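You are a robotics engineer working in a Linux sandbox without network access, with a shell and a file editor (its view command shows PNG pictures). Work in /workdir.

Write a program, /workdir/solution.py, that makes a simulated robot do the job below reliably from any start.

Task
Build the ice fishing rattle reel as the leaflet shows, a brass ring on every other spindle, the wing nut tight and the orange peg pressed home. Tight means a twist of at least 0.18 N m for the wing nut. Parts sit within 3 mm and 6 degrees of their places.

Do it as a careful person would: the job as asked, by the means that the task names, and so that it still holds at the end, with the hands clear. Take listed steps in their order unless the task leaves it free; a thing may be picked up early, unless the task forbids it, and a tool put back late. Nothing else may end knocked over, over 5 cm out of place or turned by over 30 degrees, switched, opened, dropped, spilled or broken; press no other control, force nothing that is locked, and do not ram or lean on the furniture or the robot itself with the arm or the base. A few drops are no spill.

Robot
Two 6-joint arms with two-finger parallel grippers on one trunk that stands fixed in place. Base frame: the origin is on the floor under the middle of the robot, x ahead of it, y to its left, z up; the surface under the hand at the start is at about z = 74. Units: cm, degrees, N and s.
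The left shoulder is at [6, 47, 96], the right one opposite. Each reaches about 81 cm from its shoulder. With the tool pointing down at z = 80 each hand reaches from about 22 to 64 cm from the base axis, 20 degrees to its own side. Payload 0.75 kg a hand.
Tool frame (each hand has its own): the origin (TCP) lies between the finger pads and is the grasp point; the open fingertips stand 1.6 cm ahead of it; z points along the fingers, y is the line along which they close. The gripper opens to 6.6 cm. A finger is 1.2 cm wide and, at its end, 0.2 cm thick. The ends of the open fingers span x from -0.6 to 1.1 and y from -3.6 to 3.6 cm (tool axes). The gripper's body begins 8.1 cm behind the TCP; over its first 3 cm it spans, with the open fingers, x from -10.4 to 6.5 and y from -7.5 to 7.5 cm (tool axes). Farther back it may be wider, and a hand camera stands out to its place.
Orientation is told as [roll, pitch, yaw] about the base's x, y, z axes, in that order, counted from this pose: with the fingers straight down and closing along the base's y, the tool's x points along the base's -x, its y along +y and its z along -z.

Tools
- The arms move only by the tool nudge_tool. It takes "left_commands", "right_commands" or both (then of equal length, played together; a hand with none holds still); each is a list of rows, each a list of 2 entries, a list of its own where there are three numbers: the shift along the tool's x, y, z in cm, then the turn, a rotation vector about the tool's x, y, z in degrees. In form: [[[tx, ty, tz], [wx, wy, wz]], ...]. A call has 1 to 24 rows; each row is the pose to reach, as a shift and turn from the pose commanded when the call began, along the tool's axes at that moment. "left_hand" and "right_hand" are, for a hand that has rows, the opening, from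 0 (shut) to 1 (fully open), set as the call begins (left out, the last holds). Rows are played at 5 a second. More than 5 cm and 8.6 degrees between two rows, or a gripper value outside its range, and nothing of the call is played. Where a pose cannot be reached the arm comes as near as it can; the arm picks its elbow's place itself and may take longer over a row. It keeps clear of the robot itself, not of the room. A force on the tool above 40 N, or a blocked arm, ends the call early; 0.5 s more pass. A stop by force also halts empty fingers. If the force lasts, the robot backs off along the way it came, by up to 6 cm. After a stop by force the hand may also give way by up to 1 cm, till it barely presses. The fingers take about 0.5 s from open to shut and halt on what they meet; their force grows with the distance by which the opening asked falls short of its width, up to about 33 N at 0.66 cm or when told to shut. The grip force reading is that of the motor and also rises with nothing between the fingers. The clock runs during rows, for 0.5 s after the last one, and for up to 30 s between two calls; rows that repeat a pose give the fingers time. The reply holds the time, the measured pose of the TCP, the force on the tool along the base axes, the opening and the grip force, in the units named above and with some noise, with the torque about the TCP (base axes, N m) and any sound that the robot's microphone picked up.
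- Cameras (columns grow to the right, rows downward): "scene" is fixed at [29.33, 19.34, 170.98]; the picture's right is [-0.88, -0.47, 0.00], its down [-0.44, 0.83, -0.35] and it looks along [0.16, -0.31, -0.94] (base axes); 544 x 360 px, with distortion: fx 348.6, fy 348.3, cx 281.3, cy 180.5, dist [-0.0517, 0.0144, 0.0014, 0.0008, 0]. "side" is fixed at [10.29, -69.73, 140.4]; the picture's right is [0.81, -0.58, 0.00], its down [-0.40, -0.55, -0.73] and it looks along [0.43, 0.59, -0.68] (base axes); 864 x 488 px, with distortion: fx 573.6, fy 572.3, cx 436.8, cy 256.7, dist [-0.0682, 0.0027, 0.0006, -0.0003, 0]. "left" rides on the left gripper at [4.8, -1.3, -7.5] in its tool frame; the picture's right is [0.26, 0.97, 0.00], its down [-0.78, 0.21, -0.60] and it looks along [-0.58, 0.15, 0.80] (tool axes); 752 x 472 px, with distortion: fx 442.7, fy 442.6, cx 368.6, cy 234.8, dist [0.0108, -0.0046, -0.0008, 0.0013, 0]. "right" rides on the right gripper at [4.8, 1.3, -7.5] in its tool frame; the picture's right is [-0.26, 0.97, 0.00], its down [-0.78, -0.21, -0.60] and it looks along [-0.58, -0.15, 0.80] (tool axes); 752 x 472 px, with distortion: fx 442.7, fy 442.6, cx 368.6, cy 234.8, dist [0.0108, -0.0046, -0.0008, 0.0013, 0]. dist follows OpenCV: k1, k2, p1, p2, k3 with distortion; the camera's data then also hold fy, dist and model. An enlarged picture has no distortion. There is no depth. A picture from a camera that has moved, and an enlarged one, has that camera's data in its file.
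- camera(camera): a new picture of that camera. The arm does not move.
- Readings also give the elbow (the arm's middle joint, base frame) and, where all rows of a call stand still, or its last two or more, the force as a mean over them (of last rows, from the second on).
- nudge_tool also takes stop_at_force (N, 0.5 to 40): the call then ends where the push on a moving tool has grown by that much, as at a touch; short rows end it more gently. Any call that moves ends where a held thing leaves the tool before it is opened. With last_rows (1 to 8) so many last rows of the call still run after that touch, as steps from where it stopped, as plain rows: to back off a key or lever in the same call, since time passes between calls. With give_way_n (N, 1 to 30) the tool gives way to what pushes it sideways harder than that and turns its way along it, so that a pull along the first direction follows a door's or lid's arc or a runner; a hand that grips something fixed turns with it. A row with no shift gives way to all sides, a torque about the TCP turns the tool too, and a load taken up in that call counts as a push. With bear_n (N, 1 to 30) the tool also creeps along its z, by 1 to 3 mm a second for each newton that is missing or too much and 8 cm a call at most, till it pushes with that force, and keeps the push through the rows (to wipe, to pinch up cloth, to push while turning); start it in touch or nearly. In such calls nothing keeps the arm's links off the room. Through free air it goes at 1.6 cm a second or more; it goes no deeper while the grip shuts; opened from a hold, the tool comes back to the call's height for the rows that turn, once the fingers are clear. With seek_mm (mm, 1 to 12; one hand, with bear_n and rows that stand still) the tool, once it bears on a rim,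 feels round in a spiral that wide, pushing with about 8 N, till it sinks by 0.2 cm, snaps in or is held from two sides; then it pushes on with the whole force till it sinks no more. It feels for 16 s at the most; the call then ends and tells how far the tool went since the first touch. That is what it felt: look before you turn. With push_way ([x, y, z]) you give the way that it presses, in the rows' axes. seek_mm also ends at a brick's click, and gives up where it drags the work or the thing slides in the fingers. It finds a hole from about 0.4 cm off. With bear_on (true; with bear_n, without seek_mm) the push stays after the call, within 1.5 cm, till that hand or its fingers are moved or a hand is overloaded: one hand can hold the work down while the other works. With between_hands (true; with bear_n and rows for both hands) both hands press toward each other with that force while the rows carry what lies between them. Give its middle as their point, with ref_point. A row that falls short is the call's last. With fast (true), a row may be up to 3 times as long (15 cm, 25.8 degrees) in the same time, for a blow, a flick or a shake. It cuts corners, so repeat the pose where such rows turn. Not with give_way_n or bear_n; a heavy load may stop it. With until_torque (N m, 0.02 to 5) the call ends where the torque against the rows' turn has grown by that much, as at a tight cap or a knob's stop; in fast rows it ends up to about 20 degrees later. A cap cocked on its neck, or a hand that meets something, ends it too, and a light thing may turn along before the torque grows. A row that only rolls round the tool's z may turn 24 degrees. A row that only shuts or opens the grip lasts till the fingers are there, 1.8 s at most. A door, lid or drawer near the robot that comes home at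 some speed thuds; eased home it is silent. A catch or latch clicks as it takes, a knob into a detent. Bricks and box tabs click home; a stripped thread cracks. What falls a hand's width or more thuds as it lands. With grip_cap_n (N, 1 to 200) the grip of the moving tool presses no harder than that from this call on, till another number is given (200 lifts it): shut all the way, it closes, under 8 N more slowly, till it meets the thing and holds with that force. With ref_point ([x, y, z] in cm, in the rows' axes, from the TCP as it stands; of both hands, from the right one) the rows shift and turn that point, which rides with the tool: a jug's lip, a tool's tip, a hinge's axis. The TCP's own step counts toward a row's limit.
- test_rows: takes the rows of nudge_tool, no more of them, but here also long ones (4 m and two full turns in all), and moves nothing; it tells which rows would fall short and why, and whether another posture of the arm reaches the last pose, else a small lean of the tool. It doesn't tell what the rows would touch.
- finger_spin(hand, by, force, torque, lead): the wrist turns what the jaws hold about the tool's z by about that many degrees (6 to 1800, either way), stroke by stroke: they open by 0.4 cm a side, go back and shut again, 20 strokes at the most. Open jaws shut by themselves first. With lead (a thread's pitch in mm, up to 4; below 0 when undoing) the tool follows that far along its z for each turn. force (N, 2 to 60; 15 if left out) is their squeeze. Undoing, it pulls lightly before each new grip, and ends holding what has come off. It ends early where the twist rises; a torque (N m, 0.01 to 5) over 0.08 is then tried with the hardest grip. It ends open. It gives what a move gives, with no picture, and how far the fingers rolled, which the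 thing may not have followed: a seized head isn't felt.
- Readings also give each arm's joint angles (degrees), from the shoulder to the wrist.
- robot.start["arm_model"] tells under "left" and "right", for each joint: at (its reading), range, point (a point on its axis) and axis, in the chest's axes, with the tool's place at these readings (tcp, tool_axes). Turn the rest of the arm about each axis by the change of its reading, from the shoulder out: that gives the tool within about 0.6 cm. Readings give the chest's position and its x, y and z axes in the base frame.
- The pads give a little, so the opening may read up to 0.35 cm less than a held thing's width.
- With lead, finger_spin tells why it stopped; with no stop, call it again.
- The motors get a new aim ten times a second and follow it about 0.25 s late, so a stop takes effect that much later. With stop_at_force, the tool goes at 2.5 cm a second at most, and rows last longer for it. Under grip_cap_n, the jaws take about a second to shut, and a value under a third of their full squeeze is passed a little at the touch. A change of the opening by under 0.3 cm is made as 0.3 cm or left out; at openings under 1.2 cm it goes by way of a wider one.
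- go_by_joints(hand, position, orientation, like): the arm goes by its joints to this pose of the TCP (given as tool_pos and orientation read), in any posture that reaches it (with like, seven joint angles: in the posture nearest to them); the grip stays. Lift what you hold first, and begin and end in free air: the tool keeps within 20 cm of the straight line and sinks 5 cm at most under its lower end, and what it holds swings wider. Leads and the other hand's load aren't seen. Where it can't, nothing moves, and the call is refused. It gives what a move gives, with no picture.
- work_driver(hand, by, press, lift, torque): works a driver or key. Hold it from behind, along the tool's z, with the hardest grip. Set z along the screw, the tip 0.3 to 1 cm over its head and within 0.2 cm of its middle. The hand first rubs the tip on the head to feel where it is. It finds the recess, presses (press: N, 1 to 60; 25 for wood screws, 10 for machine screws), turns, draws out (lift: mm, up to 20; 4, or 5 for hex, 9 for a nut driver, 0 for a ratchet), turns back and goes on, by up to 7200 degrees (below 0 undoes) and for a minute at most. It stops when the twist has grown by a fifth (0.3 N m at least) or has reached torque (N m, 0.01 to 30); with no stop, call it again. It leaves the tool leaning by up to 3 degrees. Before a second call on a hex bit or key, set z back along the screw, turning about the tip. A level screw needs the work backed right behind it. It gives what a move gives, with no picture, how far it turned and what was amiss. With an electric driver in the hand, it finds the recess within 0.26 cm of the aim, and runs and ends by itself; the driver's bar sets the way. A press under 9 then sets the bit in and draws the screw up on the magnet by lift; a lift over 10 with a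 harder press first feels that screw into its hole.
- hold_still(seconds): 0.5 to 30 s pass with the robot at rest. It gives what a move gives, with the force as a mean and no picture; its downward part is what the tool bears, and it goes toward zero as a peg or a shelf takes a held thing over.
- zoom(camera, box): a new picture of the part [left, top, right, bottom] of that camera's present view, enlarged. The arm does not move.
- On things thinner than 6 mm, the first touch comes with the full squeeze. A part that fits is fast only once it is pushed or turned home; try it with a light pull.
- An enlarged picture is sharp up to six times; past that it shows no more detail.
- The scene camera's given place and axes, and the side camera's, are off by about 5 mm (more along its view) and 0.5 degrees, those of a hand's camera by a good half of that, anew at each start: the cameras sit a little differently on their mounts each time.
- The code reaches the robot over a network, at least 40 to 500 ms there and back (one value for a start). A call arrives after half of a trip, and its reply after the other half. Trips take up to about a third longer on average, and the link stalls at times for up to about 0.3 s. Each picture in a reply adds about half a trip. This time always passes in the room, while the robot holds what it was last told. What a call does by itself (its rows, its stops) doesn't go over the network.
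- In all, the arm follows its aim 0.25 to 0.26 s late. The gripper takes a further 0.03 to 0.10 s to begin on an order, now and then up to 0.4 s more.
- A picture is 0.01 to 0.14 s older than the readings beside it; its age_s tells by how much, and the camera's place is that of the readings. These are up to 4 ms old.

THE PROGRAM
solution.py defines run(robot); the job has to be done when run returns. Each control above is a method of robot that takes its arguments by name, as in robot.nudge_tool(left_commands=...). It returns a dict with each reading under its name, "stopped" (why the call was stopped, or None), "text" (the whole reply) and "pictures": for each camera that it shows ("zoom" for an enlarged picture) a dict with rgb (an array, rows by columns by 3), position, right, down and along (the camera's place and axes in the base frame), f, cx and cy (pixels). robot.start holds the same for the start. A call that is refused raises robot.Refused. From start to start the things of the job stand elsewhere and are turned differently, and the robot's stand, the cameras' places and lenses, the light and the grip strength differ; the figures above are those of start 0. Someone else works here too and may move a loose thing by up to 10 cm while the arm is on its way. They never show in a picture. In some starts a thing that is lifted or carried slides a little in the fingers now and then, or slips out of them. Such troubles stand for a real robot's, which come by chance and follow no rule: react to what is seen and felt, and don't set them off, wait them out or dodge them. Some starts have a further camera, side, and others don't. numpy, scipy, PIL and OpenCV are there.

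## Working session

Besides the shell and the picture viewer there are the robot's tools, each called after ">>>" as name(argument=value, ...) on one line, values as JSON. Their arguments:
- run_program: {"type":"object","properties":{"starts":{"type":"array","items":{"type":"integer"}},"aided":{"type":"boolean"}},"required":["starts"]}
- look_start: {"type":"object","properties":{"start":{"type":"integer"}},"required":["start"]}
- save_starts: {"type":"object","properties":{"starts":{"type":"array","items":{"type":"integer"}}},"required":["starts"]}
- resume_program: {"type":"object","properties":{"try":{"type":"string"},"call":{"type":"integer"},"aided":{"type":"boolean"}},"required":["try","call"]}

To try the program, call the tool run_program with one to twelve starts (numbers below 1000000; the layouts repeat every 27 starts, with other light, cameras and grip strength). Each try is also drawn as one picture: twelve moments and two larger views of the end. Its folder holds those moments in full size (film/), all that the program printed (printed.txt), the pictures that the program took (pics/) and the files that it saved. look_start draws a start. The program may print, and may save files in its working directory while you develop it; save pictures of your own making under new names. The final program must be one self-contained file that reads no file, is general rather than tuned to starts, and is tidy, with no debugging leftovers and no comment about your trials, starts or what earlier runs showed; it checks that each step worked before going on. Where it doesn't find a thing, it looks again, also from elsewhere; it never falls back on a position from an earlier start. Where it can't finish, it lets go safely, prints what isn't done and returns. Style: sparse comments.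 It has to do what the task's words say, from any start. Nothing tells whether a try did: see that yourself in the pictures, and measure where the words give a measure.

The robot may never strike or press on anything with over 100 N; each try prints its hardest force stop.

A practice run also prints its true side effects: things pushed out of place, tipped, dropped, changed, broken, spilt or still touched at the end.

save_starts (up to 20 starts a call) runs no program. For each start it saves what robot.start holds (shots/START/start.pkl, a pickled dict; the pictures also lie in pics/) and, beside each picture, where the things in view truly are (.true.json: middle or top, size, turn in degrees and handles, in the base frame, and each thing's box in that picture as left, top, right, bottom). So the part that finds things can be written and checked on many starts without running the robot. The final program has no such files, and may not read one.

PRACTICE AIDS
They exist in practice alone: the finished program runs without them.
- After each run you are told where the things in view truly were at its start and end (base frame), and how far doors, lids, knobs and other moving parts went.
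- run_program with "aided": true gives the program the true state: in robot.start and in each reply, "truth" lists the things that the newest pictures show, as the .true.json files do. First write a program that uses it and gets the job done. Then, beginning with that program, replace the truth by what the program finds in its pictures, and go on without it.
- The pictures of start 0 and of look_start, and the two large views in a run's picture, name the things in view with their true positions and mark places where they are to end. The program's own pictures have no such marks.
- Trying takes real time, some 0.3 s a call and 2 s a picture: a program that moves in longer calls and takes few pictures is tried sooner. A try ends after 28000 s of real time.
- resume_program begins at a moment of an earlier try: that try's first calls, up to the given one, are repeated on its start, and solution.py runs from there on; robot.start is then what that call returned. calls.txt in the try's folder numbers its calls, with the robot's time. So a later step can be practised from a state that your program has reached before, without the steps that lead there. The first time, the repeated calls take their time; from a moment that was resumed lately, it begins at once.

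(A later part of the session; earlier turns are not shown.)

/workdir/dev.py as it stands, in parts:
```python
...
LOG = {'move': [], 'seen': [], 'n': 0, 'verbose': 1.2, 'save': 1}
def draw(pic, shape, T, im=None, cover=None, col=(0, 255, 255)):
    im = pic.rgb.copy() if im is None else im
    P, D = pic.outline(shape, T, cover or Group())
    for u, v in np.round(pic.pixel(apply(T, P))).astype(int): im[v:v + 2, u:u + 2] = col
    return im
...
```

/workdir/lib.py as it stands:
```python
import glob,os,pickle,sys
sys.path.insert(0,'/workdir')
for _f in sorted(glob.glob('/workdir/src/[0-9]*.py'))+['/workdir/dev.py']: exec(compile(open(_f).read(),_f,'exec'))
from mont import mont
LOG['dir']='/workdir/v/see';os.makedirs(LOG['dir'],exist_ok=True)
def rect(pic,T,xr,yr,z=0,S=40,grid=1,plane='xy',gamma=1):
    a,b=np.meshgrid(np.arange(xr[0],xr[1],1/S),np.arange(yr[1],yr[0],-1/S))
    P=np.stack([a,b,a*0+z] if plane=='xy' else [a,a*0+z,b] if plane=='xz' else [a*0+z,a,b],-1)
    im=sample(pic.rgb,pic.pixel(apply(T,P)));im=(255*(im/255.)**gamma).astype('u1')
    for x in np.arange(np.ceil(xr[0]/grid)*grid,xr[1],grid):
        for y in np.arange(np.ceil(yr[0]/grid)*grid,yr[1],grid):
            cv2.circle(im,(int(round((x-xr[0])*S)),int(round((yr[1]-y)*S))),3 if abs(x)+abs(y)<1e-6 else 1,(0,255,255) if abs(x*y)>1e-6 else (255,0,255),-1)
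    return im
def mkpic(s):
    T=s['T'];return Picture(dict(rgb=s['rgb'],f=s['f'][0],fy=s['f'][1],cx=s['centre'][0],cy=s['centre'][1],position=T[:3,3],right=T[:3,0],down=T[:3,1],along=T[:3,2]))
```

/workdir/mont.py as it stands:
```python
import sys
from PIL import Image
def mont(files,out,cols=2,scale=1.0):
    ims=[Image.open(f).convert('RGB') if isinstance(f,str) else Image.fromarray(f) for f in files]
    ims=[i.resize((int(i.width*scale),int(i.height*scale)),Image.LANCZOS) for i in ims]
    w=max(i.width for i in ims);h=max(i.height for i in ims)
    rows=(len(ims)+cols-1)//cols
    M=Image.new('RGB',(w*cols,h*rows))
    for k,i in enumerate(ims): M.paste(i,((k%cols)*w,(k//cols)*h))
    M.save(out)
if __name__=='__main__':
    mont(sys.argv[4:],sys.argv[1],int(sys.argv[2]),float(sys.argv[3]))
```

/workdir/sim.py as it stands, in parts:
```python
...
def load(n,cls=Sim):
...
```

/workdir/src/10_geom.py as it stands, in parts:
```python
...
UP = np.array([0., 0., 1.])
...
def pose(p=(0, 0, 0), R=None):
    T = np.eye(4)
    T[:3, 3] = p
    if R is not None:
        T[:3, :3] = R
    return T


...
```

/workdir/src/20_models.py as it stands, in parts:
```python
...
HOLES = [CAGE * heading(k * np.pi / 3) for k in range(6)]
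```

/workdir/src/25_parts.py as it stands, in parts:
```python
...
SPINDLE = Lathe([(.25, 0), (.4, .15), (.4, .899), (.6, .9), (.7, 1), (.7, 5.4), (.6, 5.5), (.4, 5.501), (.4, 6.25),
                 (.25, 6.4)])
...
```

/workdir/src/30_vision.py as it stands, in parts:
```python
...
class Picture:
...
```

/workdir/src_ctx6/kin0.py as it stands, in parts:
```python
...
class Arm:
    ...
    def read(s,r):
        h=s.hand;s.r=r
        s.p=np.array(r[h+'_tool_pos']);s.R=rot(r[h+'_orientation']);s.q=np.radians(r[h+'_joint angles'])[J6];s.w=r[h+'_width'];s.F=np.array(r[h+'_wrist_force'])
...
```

```bash
cd /workdir && cat > lg.sh <<'EOF'
#!/bin/bash
# lg.sh run start [from] [to]
grep -v "^  lower\|^  land\|^    land\|gripped\|stroke" runs/$1_start$2/log.txt | sed -n "/${3:-.}/,\$p" | head -${4:-60} | cut -c1-${5:-150}
EOF
chmod +x lg.sh; ./lg.sh 048 309 "mount spindle" 75 110; echo; ./lg.sh 048 314 "mount wing" 40
```

```text
== call 93 t 260 pic 19 mount spindle
MOUNT spindle (47,-23) r tilt 10 w 1.4+1.4 hc 0.0 drop 0 cost 0.4
  doubt spindle 0.042 [np.True_, np.True_]
  enter spindle 0 -0.01
  seated spindle [-0.    0.   -0.03] 0.4
== call 106 t 292 pic 22 mount spindle
MOUNT spindle (49,-27) r tilt 10 w 1.4+1.4 hc 0.0 drop 0 cost 0.2
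  doubt spindle 0.038 [np.True_, np.True_]
  enter spindle 0 -0.14
  seated spindle [-0.    0.01 -0.02] 0.3
== call 120 t 324 pic 25 mount spindle
MOUNT spindle (51,-30) r tilt 0 w 1.4+1.4 hc 0.1 drop 0 cost 0.6
  doubt spindle 0.042 [np.True_, np.True_]
  enter spindle 0 0.0
  seated spindle [-0.02  0.02 -0.02] 0.2
== call 136 t 360 pic 28 mount spindle
MOUNT spindle (51,-21) r tilt 20 w 1.4+1.4 hc 0.0 drop 0 cost 0.0
  doubt spindle 0.047 [np.True_, np.True_]
  enter spindle 0 0.01
  seated spindle [ 0.    0.01 -0.04] 0.2
== call 148 t 387 pic 31 mount spindle
MOUNT spindle (53,-25) r tilt 0 w 1.4+1.4 hc 0.1 drop 0 cost 0.5
  doubt spindle 0.042 [np.True_, np.True_]
  enter spindle 0 -0.05
  seated spindle [-0.04  0.    0.  ] 0.4
== call 161 t 419 pic 34 mount spindle
MOUNT spindle (55,-28) r tilt 10 w 1.4+1.4 hc 0.0 drop 0 cost 0.0
  doubt spindle 0.044 [np.True_, np.True_]
  enter spindle 0 0.06
  seated spindle [ 0.02 -0.02 -0.01] 0.3
== call 173 t 446 pic 37 mount ring
MOUNT ring (51,-9) r tilt 20 w 2.3+1.4 hc 0.0 drop 3 cost 1.2
  doubt ring 0.068 [np.False_, np.True_]
  enter ring 0 0.09
  seated ring [-0.01  0.01  0.01] 0.2
== call 186 t 474 pic 40 mount ring
MOUNT ring (30,-34) r tilt 0 w 2.3+1.4 hc 0.1 drop 2 cost 1.4
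  doubt ring 0.036 [np.True_, np.True_]
  enter ring 0 0.05
  seated ring [-0.03 -0.   -0.09] 1.1
== call 202 t 510 pic 43 mount ring
MOUNT ring (48,-47) r tilt 10 w 2.3+1.4 hc 0.0 drop 2 cost 0.8
  [44] MISS ring share 0.46 odd 8.1
  doubt ring 0.039 [np.True_, np.True_]
  enter ring 0 0.06
  seated ring [-0.01  0.03  0.08] 0.3
== call 217 t 543 pic 46 audit
  [47] MISS spindle share 0.16 odd 7.7
  [47] MISS spindle share 0.18 odd 6.6
  audit [('spindle', np.int64(1))]
  [48] MISS spindle share 0.31 odd 2.8
  [48] MISS spindle share 0.31 odd 2.2
  audit [('spindle', np.int64(2))]
  [49] MISS spindle share 0.24 odd 0.5
  [49] MISS spindle share 0.23 odd 0.9
  audit [('spindle', np.int64(3))]
  [50] MISS spindle share 0.25 odd 0.3
  [50] MISS spindle share 0.24 odd 1.0
  audit [('spindle', np.int64(4))]
a spindle has left its place; looking again
== call 227 t 571 pic 50 survey
STOCK lost: ['spindle']
  [51] seen spindle share 0.60 odd 5.5 [-0.18  0.02 -0.04] [-0.06 -0.18 -1.96]
  [51] MISS spindle share 0.29 odd 1.3
CRASH  File "solution.py", line 1793, in rummage
    leads = self.leads(picture, arm, part, place) + leads[:2]
            ~~~~~~~~~~^^^^^^^^^^^^^^^^^^^^^^^^^^^
  File "solution.py", line 1755, in leads
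    T, _, share = picture.fit(part.shape, T, T, S, cover)
                  ~~~~~~~~~~~^^^^^^^^^^^^^^^^^^^^^^^^^^^^
  File "solution.py", line 457, in fit
    prior, floor = np.linalg.inv(spread), self.floor()
                   ~~~~~~~~~~~~~^^^^^^^^
    ainv = _umath_linalg.inv(a, signature=signature)

== call 258 t 535 pic 59 mount wing nut
MOUNT wing nut (27,-39) r tilt 35 w 3.9+1.4 hc 0.2 drop 0 cost 2.1
  doubt wing nut 0.07 [np.True_, np.True_]
  nut start [-0.11  0.14  0.12]
  [63] MISS disc share 0.20 odd 0.6
  doubt wing nut 0.103 [np.True_, np.True_]
   t 563.2 stopped in row 1 (right hand): the held thing left the tool; the commanded pose is now the measured one
the left arm was stopped on its way; looking again
== call 273 t 563 pic 63 survey
SHIFT wing nut (29,1) r tilt 35 w 3.6+1.4 hc 0.0 drop 0 cost 0.6 to [ 47.82 -34.  ] standing
the wing nut slipped out of the fingers; looking again
== call 276 t 570 pic 63 survey
STOCK lost: []
== call 289 t 576 pic 63 audit
== call 289 t 576 pic 63 mount wing nut
there is no way to put the wing nut on; looking again
== call 289 t 576 pic 63 survey
STOCK lost: []
  [64] MISS wing nut share 0.00 odd 0.0
  [64] MISS wing nut share 0.41 odd 13.4
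  [65] MISS wing nut share 0.18 odd 2.7
  [65] MISS wing nut share 0.48 odd 6.0
  [66] seen reel arm share 0.57 odd 6.6 [ 0.   -0.01 -0.02] [-0.02 -0.06  0.18]
  [67] leads wing nut 0.67 [24.91 -1.93 78.21] 56 0.63 [23.58 -7.49 82.61] 66 0.61 [23.32 -7.36 82.65] 64
  [68] MISS reel arm share 0.45 odd 0.4
  [68] MISS reel arm share 0.45 odd 0.4
  [68] seen washer share 0.57 odd 1.7 [ 0.03 -0.02 -0.  ] [0.05 0.22 0.04]
  [68] MISS wing nut share 0.43 odd 2.3
  [68] MISS wing nut share 0.45 odd 8.4
  [68] MISS wing nut share 0.38 odd 14.2
  [69] leads wing nut 0.63 [22.34  0.02 80.47] 79 0.59 [23.11 -4.96 84.91] 80 0.58 [20.04 -7.04 83.55] 109
  [70] MISS reel arm share 0.33 odd 0.1
  [70] MISS reel arm share 0.33 odd 0.1
  [70] MISS ring share 0.43 odd 1.3
  [70] MISS wing nut share 0.00 odd 0.0
  [70] MISS wing nut share 0.42 odd 8.0
  [70] MISS wing nut share 0.46 odd 9.3
  [70] MISS wing nut share 0.00 odd 0.0
  [70] MISS wing nut share 0.35 odd 10.2
  [71] leads wing nut 0.57 [16.33 -9.22 87.57] 58 0.53 [16.55 -8.83 87.22] 47 0.43 [27.54  0.49 84.21] 41
```

```bash
cd /workdir && python mont.py v/a.jpg 3 .66 runs/048_start309/see{043,046,047,048}.jpg runs/048_start314/see{061,062,063,064,066}.jpg && grep -n "lower\|land" runs/048_start309/log.txt | tail -14; ls runs/048_start309/ | head -30 | tr '\n' ' '
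```

```text
110:  land [-0.05 -0.06 -0.02]
113:  lower 5.10 [-0.06  0.09 -0.12]
114:  lower 3.75 [-0.08 -0.03  0.09]
116:  lower 3.00 [-0.04 -0.02 -0.09]
120:  land [-0.14  0.   -0.06]
123:  lower 5.10 [-0.1  -0.07 -0.22]
124:  lower 3.75 [-0.06 -0.04  0.05]
126:  lower 3.40 [ 0.    0.04 -0.05]
127:  lower 2.00 [-0.04 -0.06 -0.15]
132:  land [-0.03 -0.1   0.05]
135:  lower 5.10 [-0.08  0.06 -0.04]
136:  lower 3.75 [-0.03  0.01  0.06]
138:  lower 3.40 [-0.11 -0.15 -0.19]
139:  lower 2.00 [-0.04  0.01  0.  ]
LOG.pkl calls.txt ck_106.pkl ck_120.pkl ck_13.pkl ck_136.pkl ck_148.pkl ck_161.pkl ck_173.pkl ck_186.pkl ck_202.pkl ck_217.pkl ck_227.pkl ck_23.pkl ck_4.pkl ck_40.pkl ck_61.pkl ck_79.pkl ck_93.pkl film film.png log.txt over1.jpg over1.pkl over2.jpg over2.pkl pics pre005.pkl pre017.pkl pre024.pkl 
```

View /workdir/v/a.jpg

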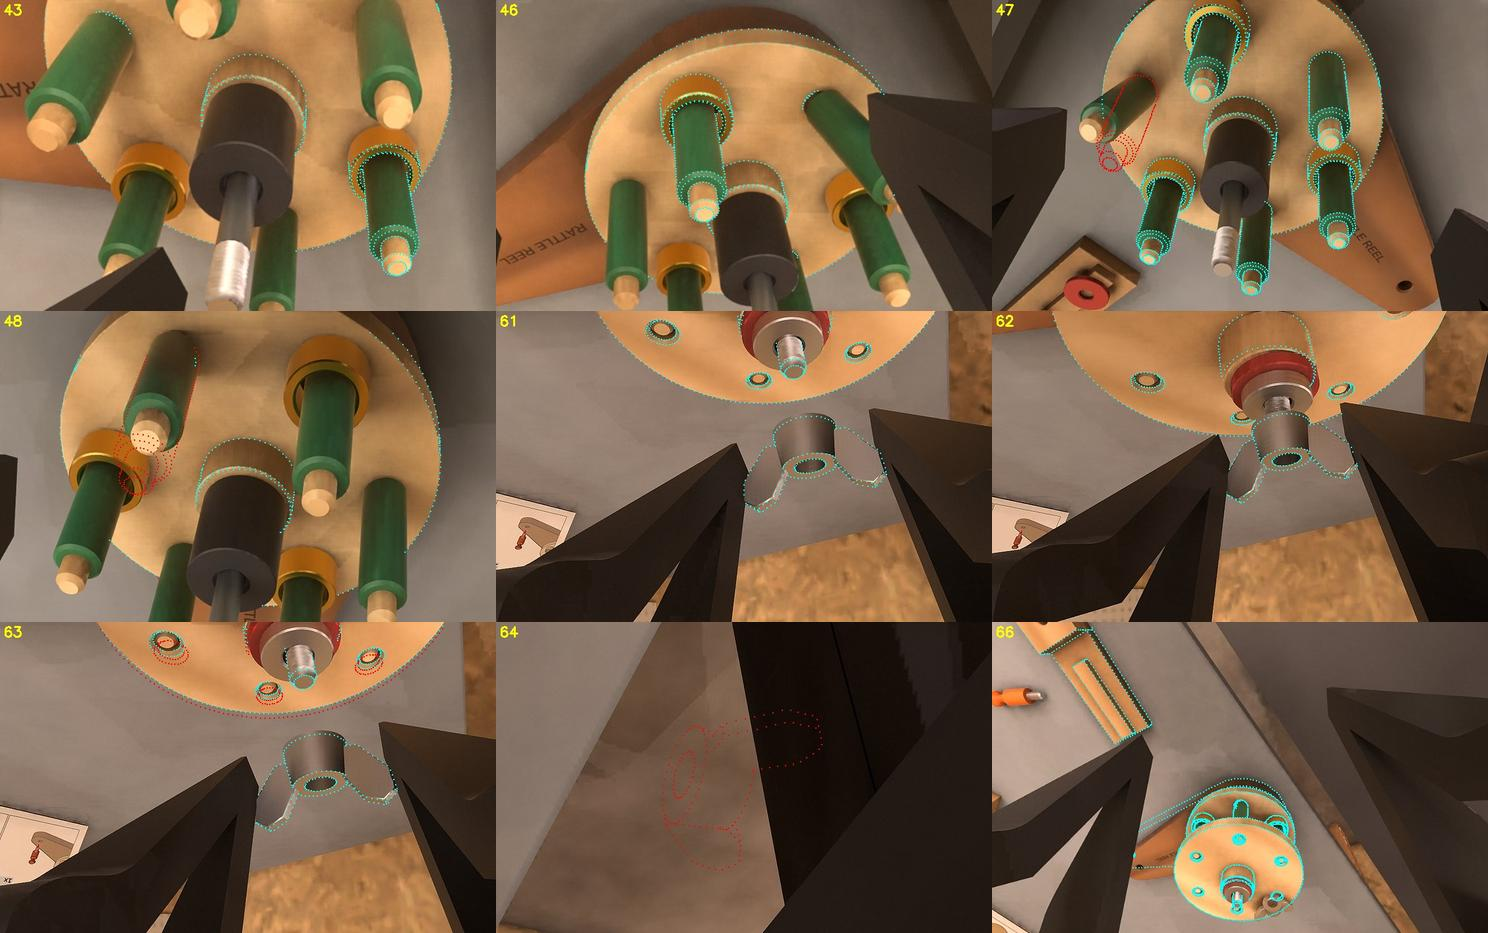

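```bash
cd /workdir && python mont.py v/a.jpg 3 .66 runs/048_start309/see{031,034,036,037,039,040,042}.jpg runs/048_start313/see{046,049}.jpg; ./lg.sh 048 313 "mount ring" 36 120
```

```text
== call 192 t 435 pic 41 mount ring
MOUNT ring (58,-12) r tilt 20 w 2.3+1.4 hc 0.0 drop 3 cost 1.4
  doubt ring 0.056 [np.False_, np.True_]
  enter ring 0 0.03
  seated ring [ 0.04 -0.01  0.08] 0.2
== call 205 t 462 pic 44 mount ring
MOUNT ring (61,-19) r tilt 20 w 2.3+1.4 hc 0.0 drop 1 cost 0.9
  doubt ring 0.041 [np.True_, np.True_]
  enter ring 0 0.1
  [47] seen spindle share 0.82 odd 23.0 [ 0.14 -0.02  0.03] [0.06 0.28 0.82]
  seated ring [0.   0.04 0.24] 0.4
  seated ring [0.04 0.05 0.12] 0.8
== call 223 t 504 pic 48 mount ring
MOUNT ring (63,4) l tilt 41 w 2.3+1.4 hc 0.4 drop 0 cost 4.7
  doubt ring 0.127 [np.False_, np.True_]
  doubt far 0.057
  enter ring 0 0.21
  seated ring [0.08 0.01 0.06] 0.4
== call 243 t 577 pic 52 audit
  [53] MISS spindle share 0.23 odd 3.5
  [53] MISS spindle share 0.24 odd 3.6
  audit [('spindle', np.int64(1))]
  [54] MISS spindle share 0.21 odd 5.9
  [54] MISS spindle share 0.23 odd 4.5
  audit [('spindle', np.int64(2))]
  [55] MISS spindle share 0.12 odd 3.2
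  [55] MISS spindle share 0.15 odd 3.2
  audit [('spindle', np.int64(3))]
  [56] MISS spindle share 0.23 odd 0.6
  [56] MISS spindle share 0.28 odd 2.8
  audit [('spindle', np.int64(4))]
a spindle has left its place; looking again
== call 252 t 604 pic 56 survey
STOCK lost: ['spindle']
  [57] MISS spindle share 0.40 odd 4.5
CRASH  File "solution.py", line 1793, in rummage
```

View /workdir/v/a.jpg

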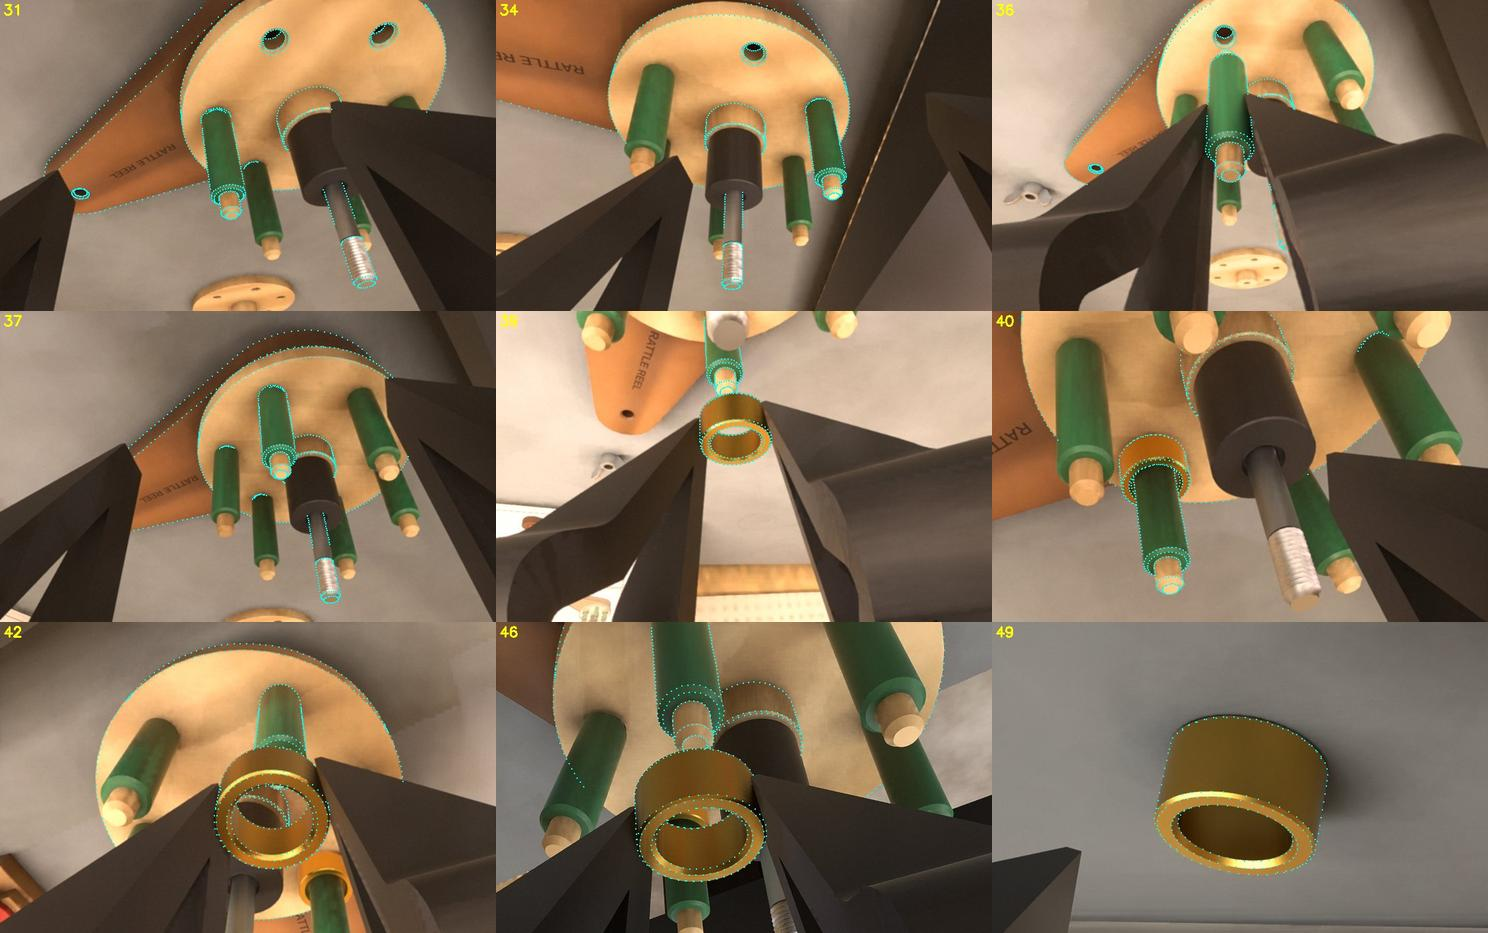

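```bash
cd /workdir && ls runs/048_start309/pics | tail -8; sed -n '173,202p' runs/048_start309/calls.txt | cut -c1-110; python - <<'EOF'
import json,glob
f=sorted(glob.glob('/workdir/runs/048_start309/pics/*.json'))[-3];print(f,open(f).read()[:400])
EOF
```

```text
272_zoom.json
272_zoom.png
273_zoom.json
273_zoom.png
274_zoom.json
274_zoom.png
276_left.json
276_left.png
173 446.2 s zoom
174 452.0 s nudge_tool
175 452.3 s zoom
176 455.1 s nudge_tool
177 456.7 s nudge_tool
178 458.5 s nudge_tool
179 463.2 s nudge_tool
180 463.5 s camera
181 465.8 s nudge_tool
182 467.8 s nudge_tool
183 469.4 s nudge_tool
184 470.8 s nudge_tool
185 474.4 s nudge_tool
186 474.7 s zoom
187 481.1 s nudge_tool
188 481.4 s zoom
189 484.1 s nudge_tool
190 485.7 s nudge_tool
191 487.5 s nudge_tool
192 493.1 s nudge_tool
193 494.3 s nudge_tool
194 494.6 s zoom
195 497.0 s nudge_tool
196 498.8 s nudge_tool
197 500.0 s nudge_tool
198 501.9 s nudge_tool
199 503.3 s nudge_tool
200 508.9 s nudge_tool
201 510.1 s nudge_tool
202 510.5 s zoom
/workdir/runs/048_start309/pics/273_zoom.json {"position": [8.4, 27.9, 211.6], "right": [-0.8702, -0.4928, 0.0], "down": [-0.4684, 0.8272, -0.3102], "along": [0.1529, -0.2699, -0.9507], "f": 1499.9, "cx": 900.3, "cy": -230.5, "age_s": 0.069}
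```

```bash
cd /workdir && cat > d4.py <<'EOF'
from lib import *
run,first=sys.argv[1],int(sys.argv[2])
L=pickle.load(open(f'runs/{run}/LOG.pkl','rb'))
fs=[f for f in sorted(glob.glob(f'runs/{run}/pics/*.json')) if 'scene' not in f and 'side' not in f and 'true' not in f and json.load(open(f))['position'][2]<140]
ims=[]
for n in range(first,first+9):
    d=json.load(open(fs[n-1]));d['rgb']=cv2.imread(fs[n-1][:-4]+'png')[...,::-1];pic=Picture(d);im=pic.rgb.copy()
    for s in L['seen']:
        if s['n']==n and s['name']=='disc':
            for h in HOLES: draw(pic,SPINDLE,s['T']@pose(h+.1*UP),im)
    cv2.putText(im,str(n),(5,22),0,.7,(255,255,0),2);cv2.imwrite(f'v/t{n}.jpg',im[...,::-1]);ims.append(f'v/t{n}.jpg')
os.system('python mont.py v/a.jpg 3 .66 '+' '.join(ims))
EOF
python d4.py 048_start309 34
```

```text
(no output)
```

View /workdir/v/a.jpg

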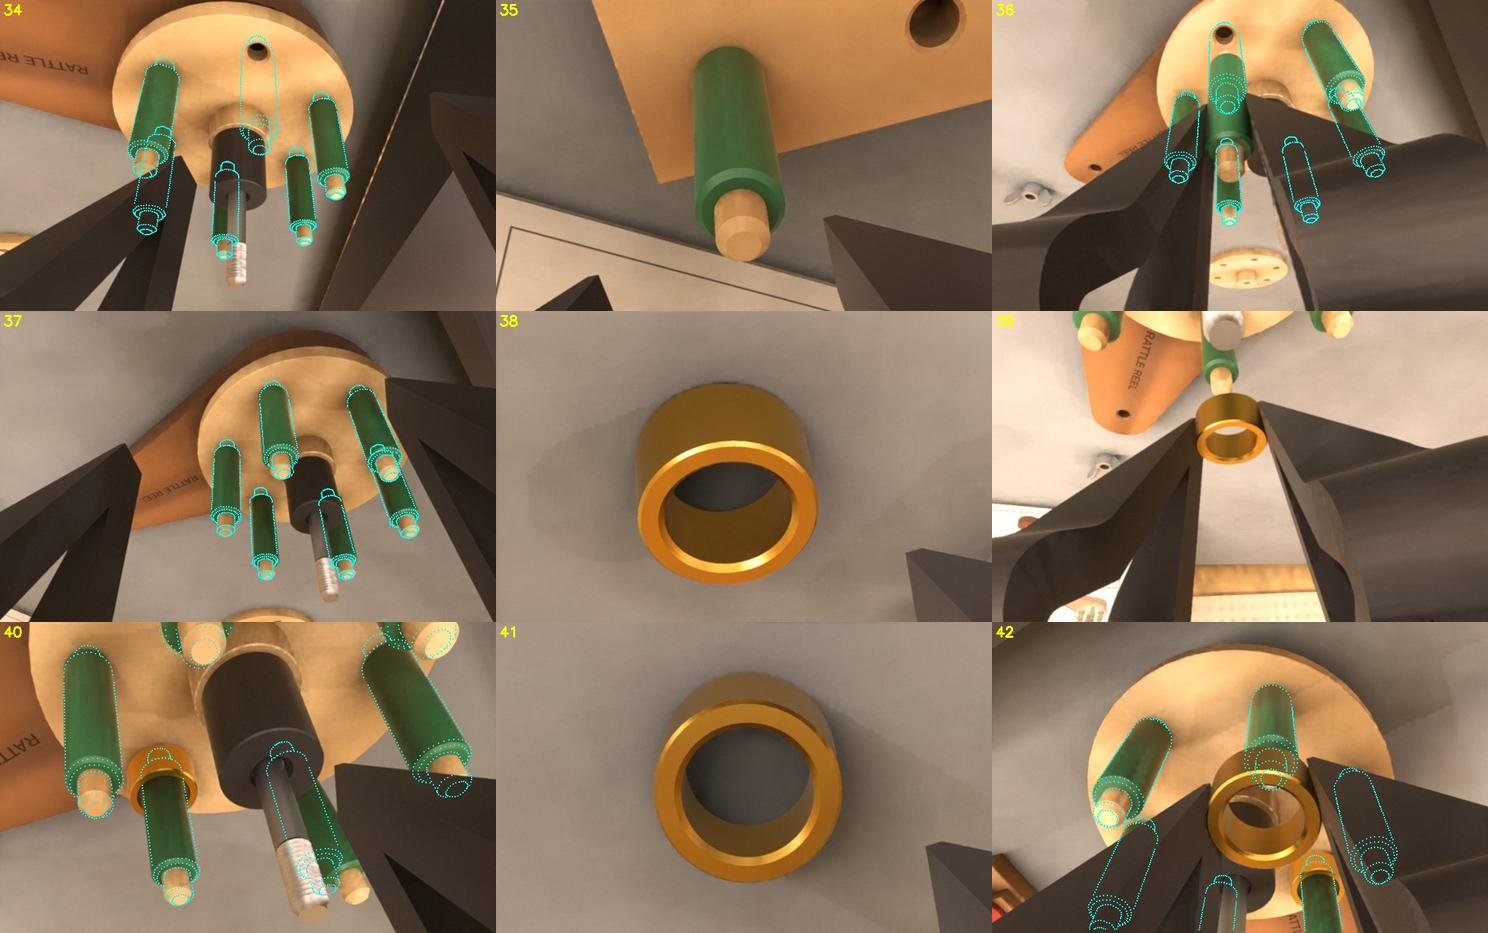

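```bash
cd /workdir && sed -n '/screw_down/,$p' runs/048_start311/log.txt | grep -v "land\|lower" | cut -c1-170 | tail -52; sed -n '/screw_down/,$p' runs/048_start312/log.txt | grep -v "land\|lower" | cut -c1-250 | tail -22
```

```text
  doubt far 0.146
  enter peg 3 0.56
  press 3.0 9.8 False
  press 4.5 13.0 False
  press 6.0 14.6 False
  press 7.5 16.1 False
  press 9.0 19.2 False
   t 1163.4 right hand out of reach, approached as far as the arm can: row 1 (row 1: joint 2 at its end (1 is at the shoulder); short by 0.6 cm and 1.0 degrees) 
  press 10.5 20.2 False
  seated peg [-0.   -0.    0.37] 1.1
== call 487 t 1175 pic 81 push_home
  press 3.0 10.0 False
  press 4.5 12.2 False
  press 6.0 16.8 False
  press 7.5 16.3 False
  press 9.0 21.8 False
  press 10.5 24.4 False
  press 12.0 28.2 False
  press 13.5 31.7 False
  press 15.0 32.1 False
  press 16.5 38.5 False
  seated peg [0.02 0.   0.35] 1.8
== call 506 t 1214 pic 83 push_home
  press 3.0 6.0 False
  press 4.5 10.6 False
  press 6.0 14.9 False
  press 7.5 14.8 False
  press 9.0 19.0 False
  press 10.5 22.4 False
  press 12.0 24.4 False
  press 13.5 26.9 False
  press 15.0 28.0 False
  press 16.5 26.5 False
  press 18.0 28.8 False
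  press 19.5 31.6 False
  press 21.0 36.0 False
  seated peg [0.01 0.   0.29] 2.4
== call 527 t 1249 pic 85 push_home
  press 3.0 10.9 False
  press 4.5 12.1 False
  press 6.0 16.5 False
  press 7.5 19.5 False
  press 9.0 19.9 False
  press 10.5 24.4 False
  press 12.0 25.9 False
  press 13.5 30.0 False
  press 15.0 28.8 False
  press 16.5 31.5 False
   t 1275.0 heard: snap 
  press 18.0 32.6 True
  seated peg [ 0.01 -0.    0.08] 2.6
The rattle reel is built.
  stroke 10 179 1.6 0.04 False
  stroke 11 180 1.54 0.11 False
  nut at [ 0.03 -0.01 12.16] base [40.94 -6.61]
  stroke 12 67 1.53 -0.16 True
  nut at [ 0.01 -0.   12.08] base [40.88 -6.63]
  tight [0.09, 0.09, 0.08, 0.1, 0.08, 0.12, 0.1, 0.11, 0.14, 0.12, 0.12, 0.14, 0.13, 0.13, 0.19, 0.18, 0.16, 0.18, 0.2, 0.19, 0.23, 0.19, 0.25, 0.23, 0.25, 0.29, 0.68]
  stroke 13 152 1.6 0.53 True
  nut at [ 0.03 -0.01 12.15] base [40.84 -6.72]
  tail -141.2 0.33
  tail -141.2 0.29
== call 371 t 789 pic 70 mount peg
MOUNT peg (68,-21) r tilt -46 w 1.6+1.4 hc 0.0 drop 0 cost 2.2
  gripped peg 1.45 [ 0.14 -0.09  0.01]
  doubt peg 0.046 [np.True_]
  enter peg 0 0.44
  press 3.0 13.0 False
  press 4.5 18.9 False
  press 6.0 22.8 False
   t 821.4 heard: snap 
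  press 7.5 16.8 True
  seated peg [-0.    0.    0.04] 1.2
The rattle reel is built.
```

```bash
cd /workdir && sed -n '/screw_down/,$p' runs/048_start311/log.txt | grep -v "land\|lower\|press" | cut -c1-190 | sed -n '12,90p'
```

```text
  stroke 7 181 1.57 0.0 False
  stroke 8 180 1.54 0.06 False
  nut at [-0.   -0.03 12.39] base [38.93 -4.88]
  stroke 9 181 1.54 0.04 False
  stroke 10 180 1.58 0.04 False
  stroke 11 180 1.57 0.03 False
  nut at [-0.    0.02 12.19] base [38.98 -4.8 ]
  stroke 12 155 1.54 -0.12 True
  nut at [ 0.    0.   12.15] base [38.96 -4.88]
  tight [0.08, 0.01, 0.16, 0.23, 0.22, 0.23, 0.2, 0.29, 0.27, 0.33, 0.31, 0.35, 0.35, 0.38, 0.45]
  stroke 13 73 1.6 0.22 True
  nut at [ 0.    0.   12.12] base [38.88 -4.9 ]
  [69] MISS reel arm share 0.20 odd 9.0
  [69] MISS reel arm share 0.38 odd 3.8
the reel has turned; looking again
== call 367 t 872 pic 69 survey
STOCK lost: []
  [70] MISS reel arm share 0.44 odd 0.0
  [70] MISS reel arm share 0.44 odd 0.1
  [71] MISS reel arm share 0.39 odd 0.1
  [71] MISS reel arm share 0.43 odd 0.1
the reel arm is not to be seen; looking again
== call 408 t 1009 pic 71 survey
STOCK lost: []
== call 419 t 1025 pic 71 audit
== call 419 t 1025 pic 71 mount peg
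MOUNT peg (38,-14) r tilt 54 w 1.6+1.4 hc 0.6 drop 0 cost 3.1
  gripped peg 1.46 [-0.1  -0.1  -0.01]
  doubt peg 0.206 [np.False_]
  [74] MISS reel arm share 0.30 odd 22.0
  doubt far 0.202
   t 1083.9 right hand out of reach, approached as far as the arm can: row 7 (row 7: joint 2 at its end (1 is at the shoulder); short by 0.4 cm and 0.0 degrees) 
   t 1086.1 right hand out of reach, approached as far as the arm can: row 1 (row 1: joint 2 at its end (1 is at the shoulder); short by 1.0 cm and 1.0 degrees) 
  enter peg 0 1.9
    feel [-0.19  0.53  1.01]
    feel [-0.18  0.34  0.99]
   t 1092.9 right hand out of reach, approached as far as the arm can: row 1 (row 1: joint 2 at its end (1 is at the shoulder); short by 0.4 cm and 0.0 degrees) 
   t 1095.0 right hand out of reach, approached as far as the arm can: row 1 (row 1: joint 2 at its end (1 is at the shoulder); short by 1.0 cm and 1.0 degrees) 
    feel [-0.13 -0.18  1.83]
   t 1097.2 right hand out of reach, approached as far as the arm can: row 1 (row 1: joint 2 at its end (1 is at the shoulder); short by 1.0 cm and 1.0 degrees) 
    feel [0.21 0.08 0.83]
    feel [-0.22  0.47  0.91]
  doubt peg 0.368 [np.False_]
  doubt far 0.176
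  enter peg 1 0.99
    feel [-0.24  0.45  1.02]
    feel [-0.24  0.09  1.01]
    feel [-0.04 -0.57  1.  ]
    feel [-0.   -0.18  1.  ]
    feel [-0.16  0.5   1.  ]
  doubt peg 0.339 [np.False_]
  doubt far 0.156
  enter peg 2 1.01
    feel [-0.32  0.42  1.02]
    feel [-0.32 -0.09  1.01]
    feel [-0.12 -0.71  0.98]
    feel [-0.06 -0.23  1.01]
    feel [-0.25  0.52  1.01]
  doubt peg 0.333 [np.False_]
  doubt far 0.146
  enter peg 3 0.56
   t 1163.4 right hand out of reach, approached as far as the arm can: row 1 (row 1: joint 2 at its end (1 is at the shoulder); short by 0.6 cm and 1.0 degrees) 
  seated peg [-0.   -0.    0.37] 1.1
== call 487 t 1175 pic 81 push_home
  seated peg [0.02 0.   0.35] 1.8
== call 506 t 1214 pic 83 push_home
  seated peg [0.01 0.   0.29] 2.4
== call 527 t 1249 pic 85 push_home
   t 1275.0 heard: snap 
  seated peg [ 0.01 -0.    0.08] 2.6
The rattle reel is built.
```

```bash
cd /workdir && python mont.py v/a.jpg 3 .66 runs/048_start311/see{067,068,069,070,071,073,074,075,082}.jpg; grep "tail\|SITE\|reel in hand" runs/048_start311/log.txt
```

```text
SITE [39.36 -5.  ] -24 from [50.71 -5.66] 96 cost 6.1 tried 3
  reel in hand: lift 4.6 lean 2.6 [39.11 -5.52 77.81]
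```

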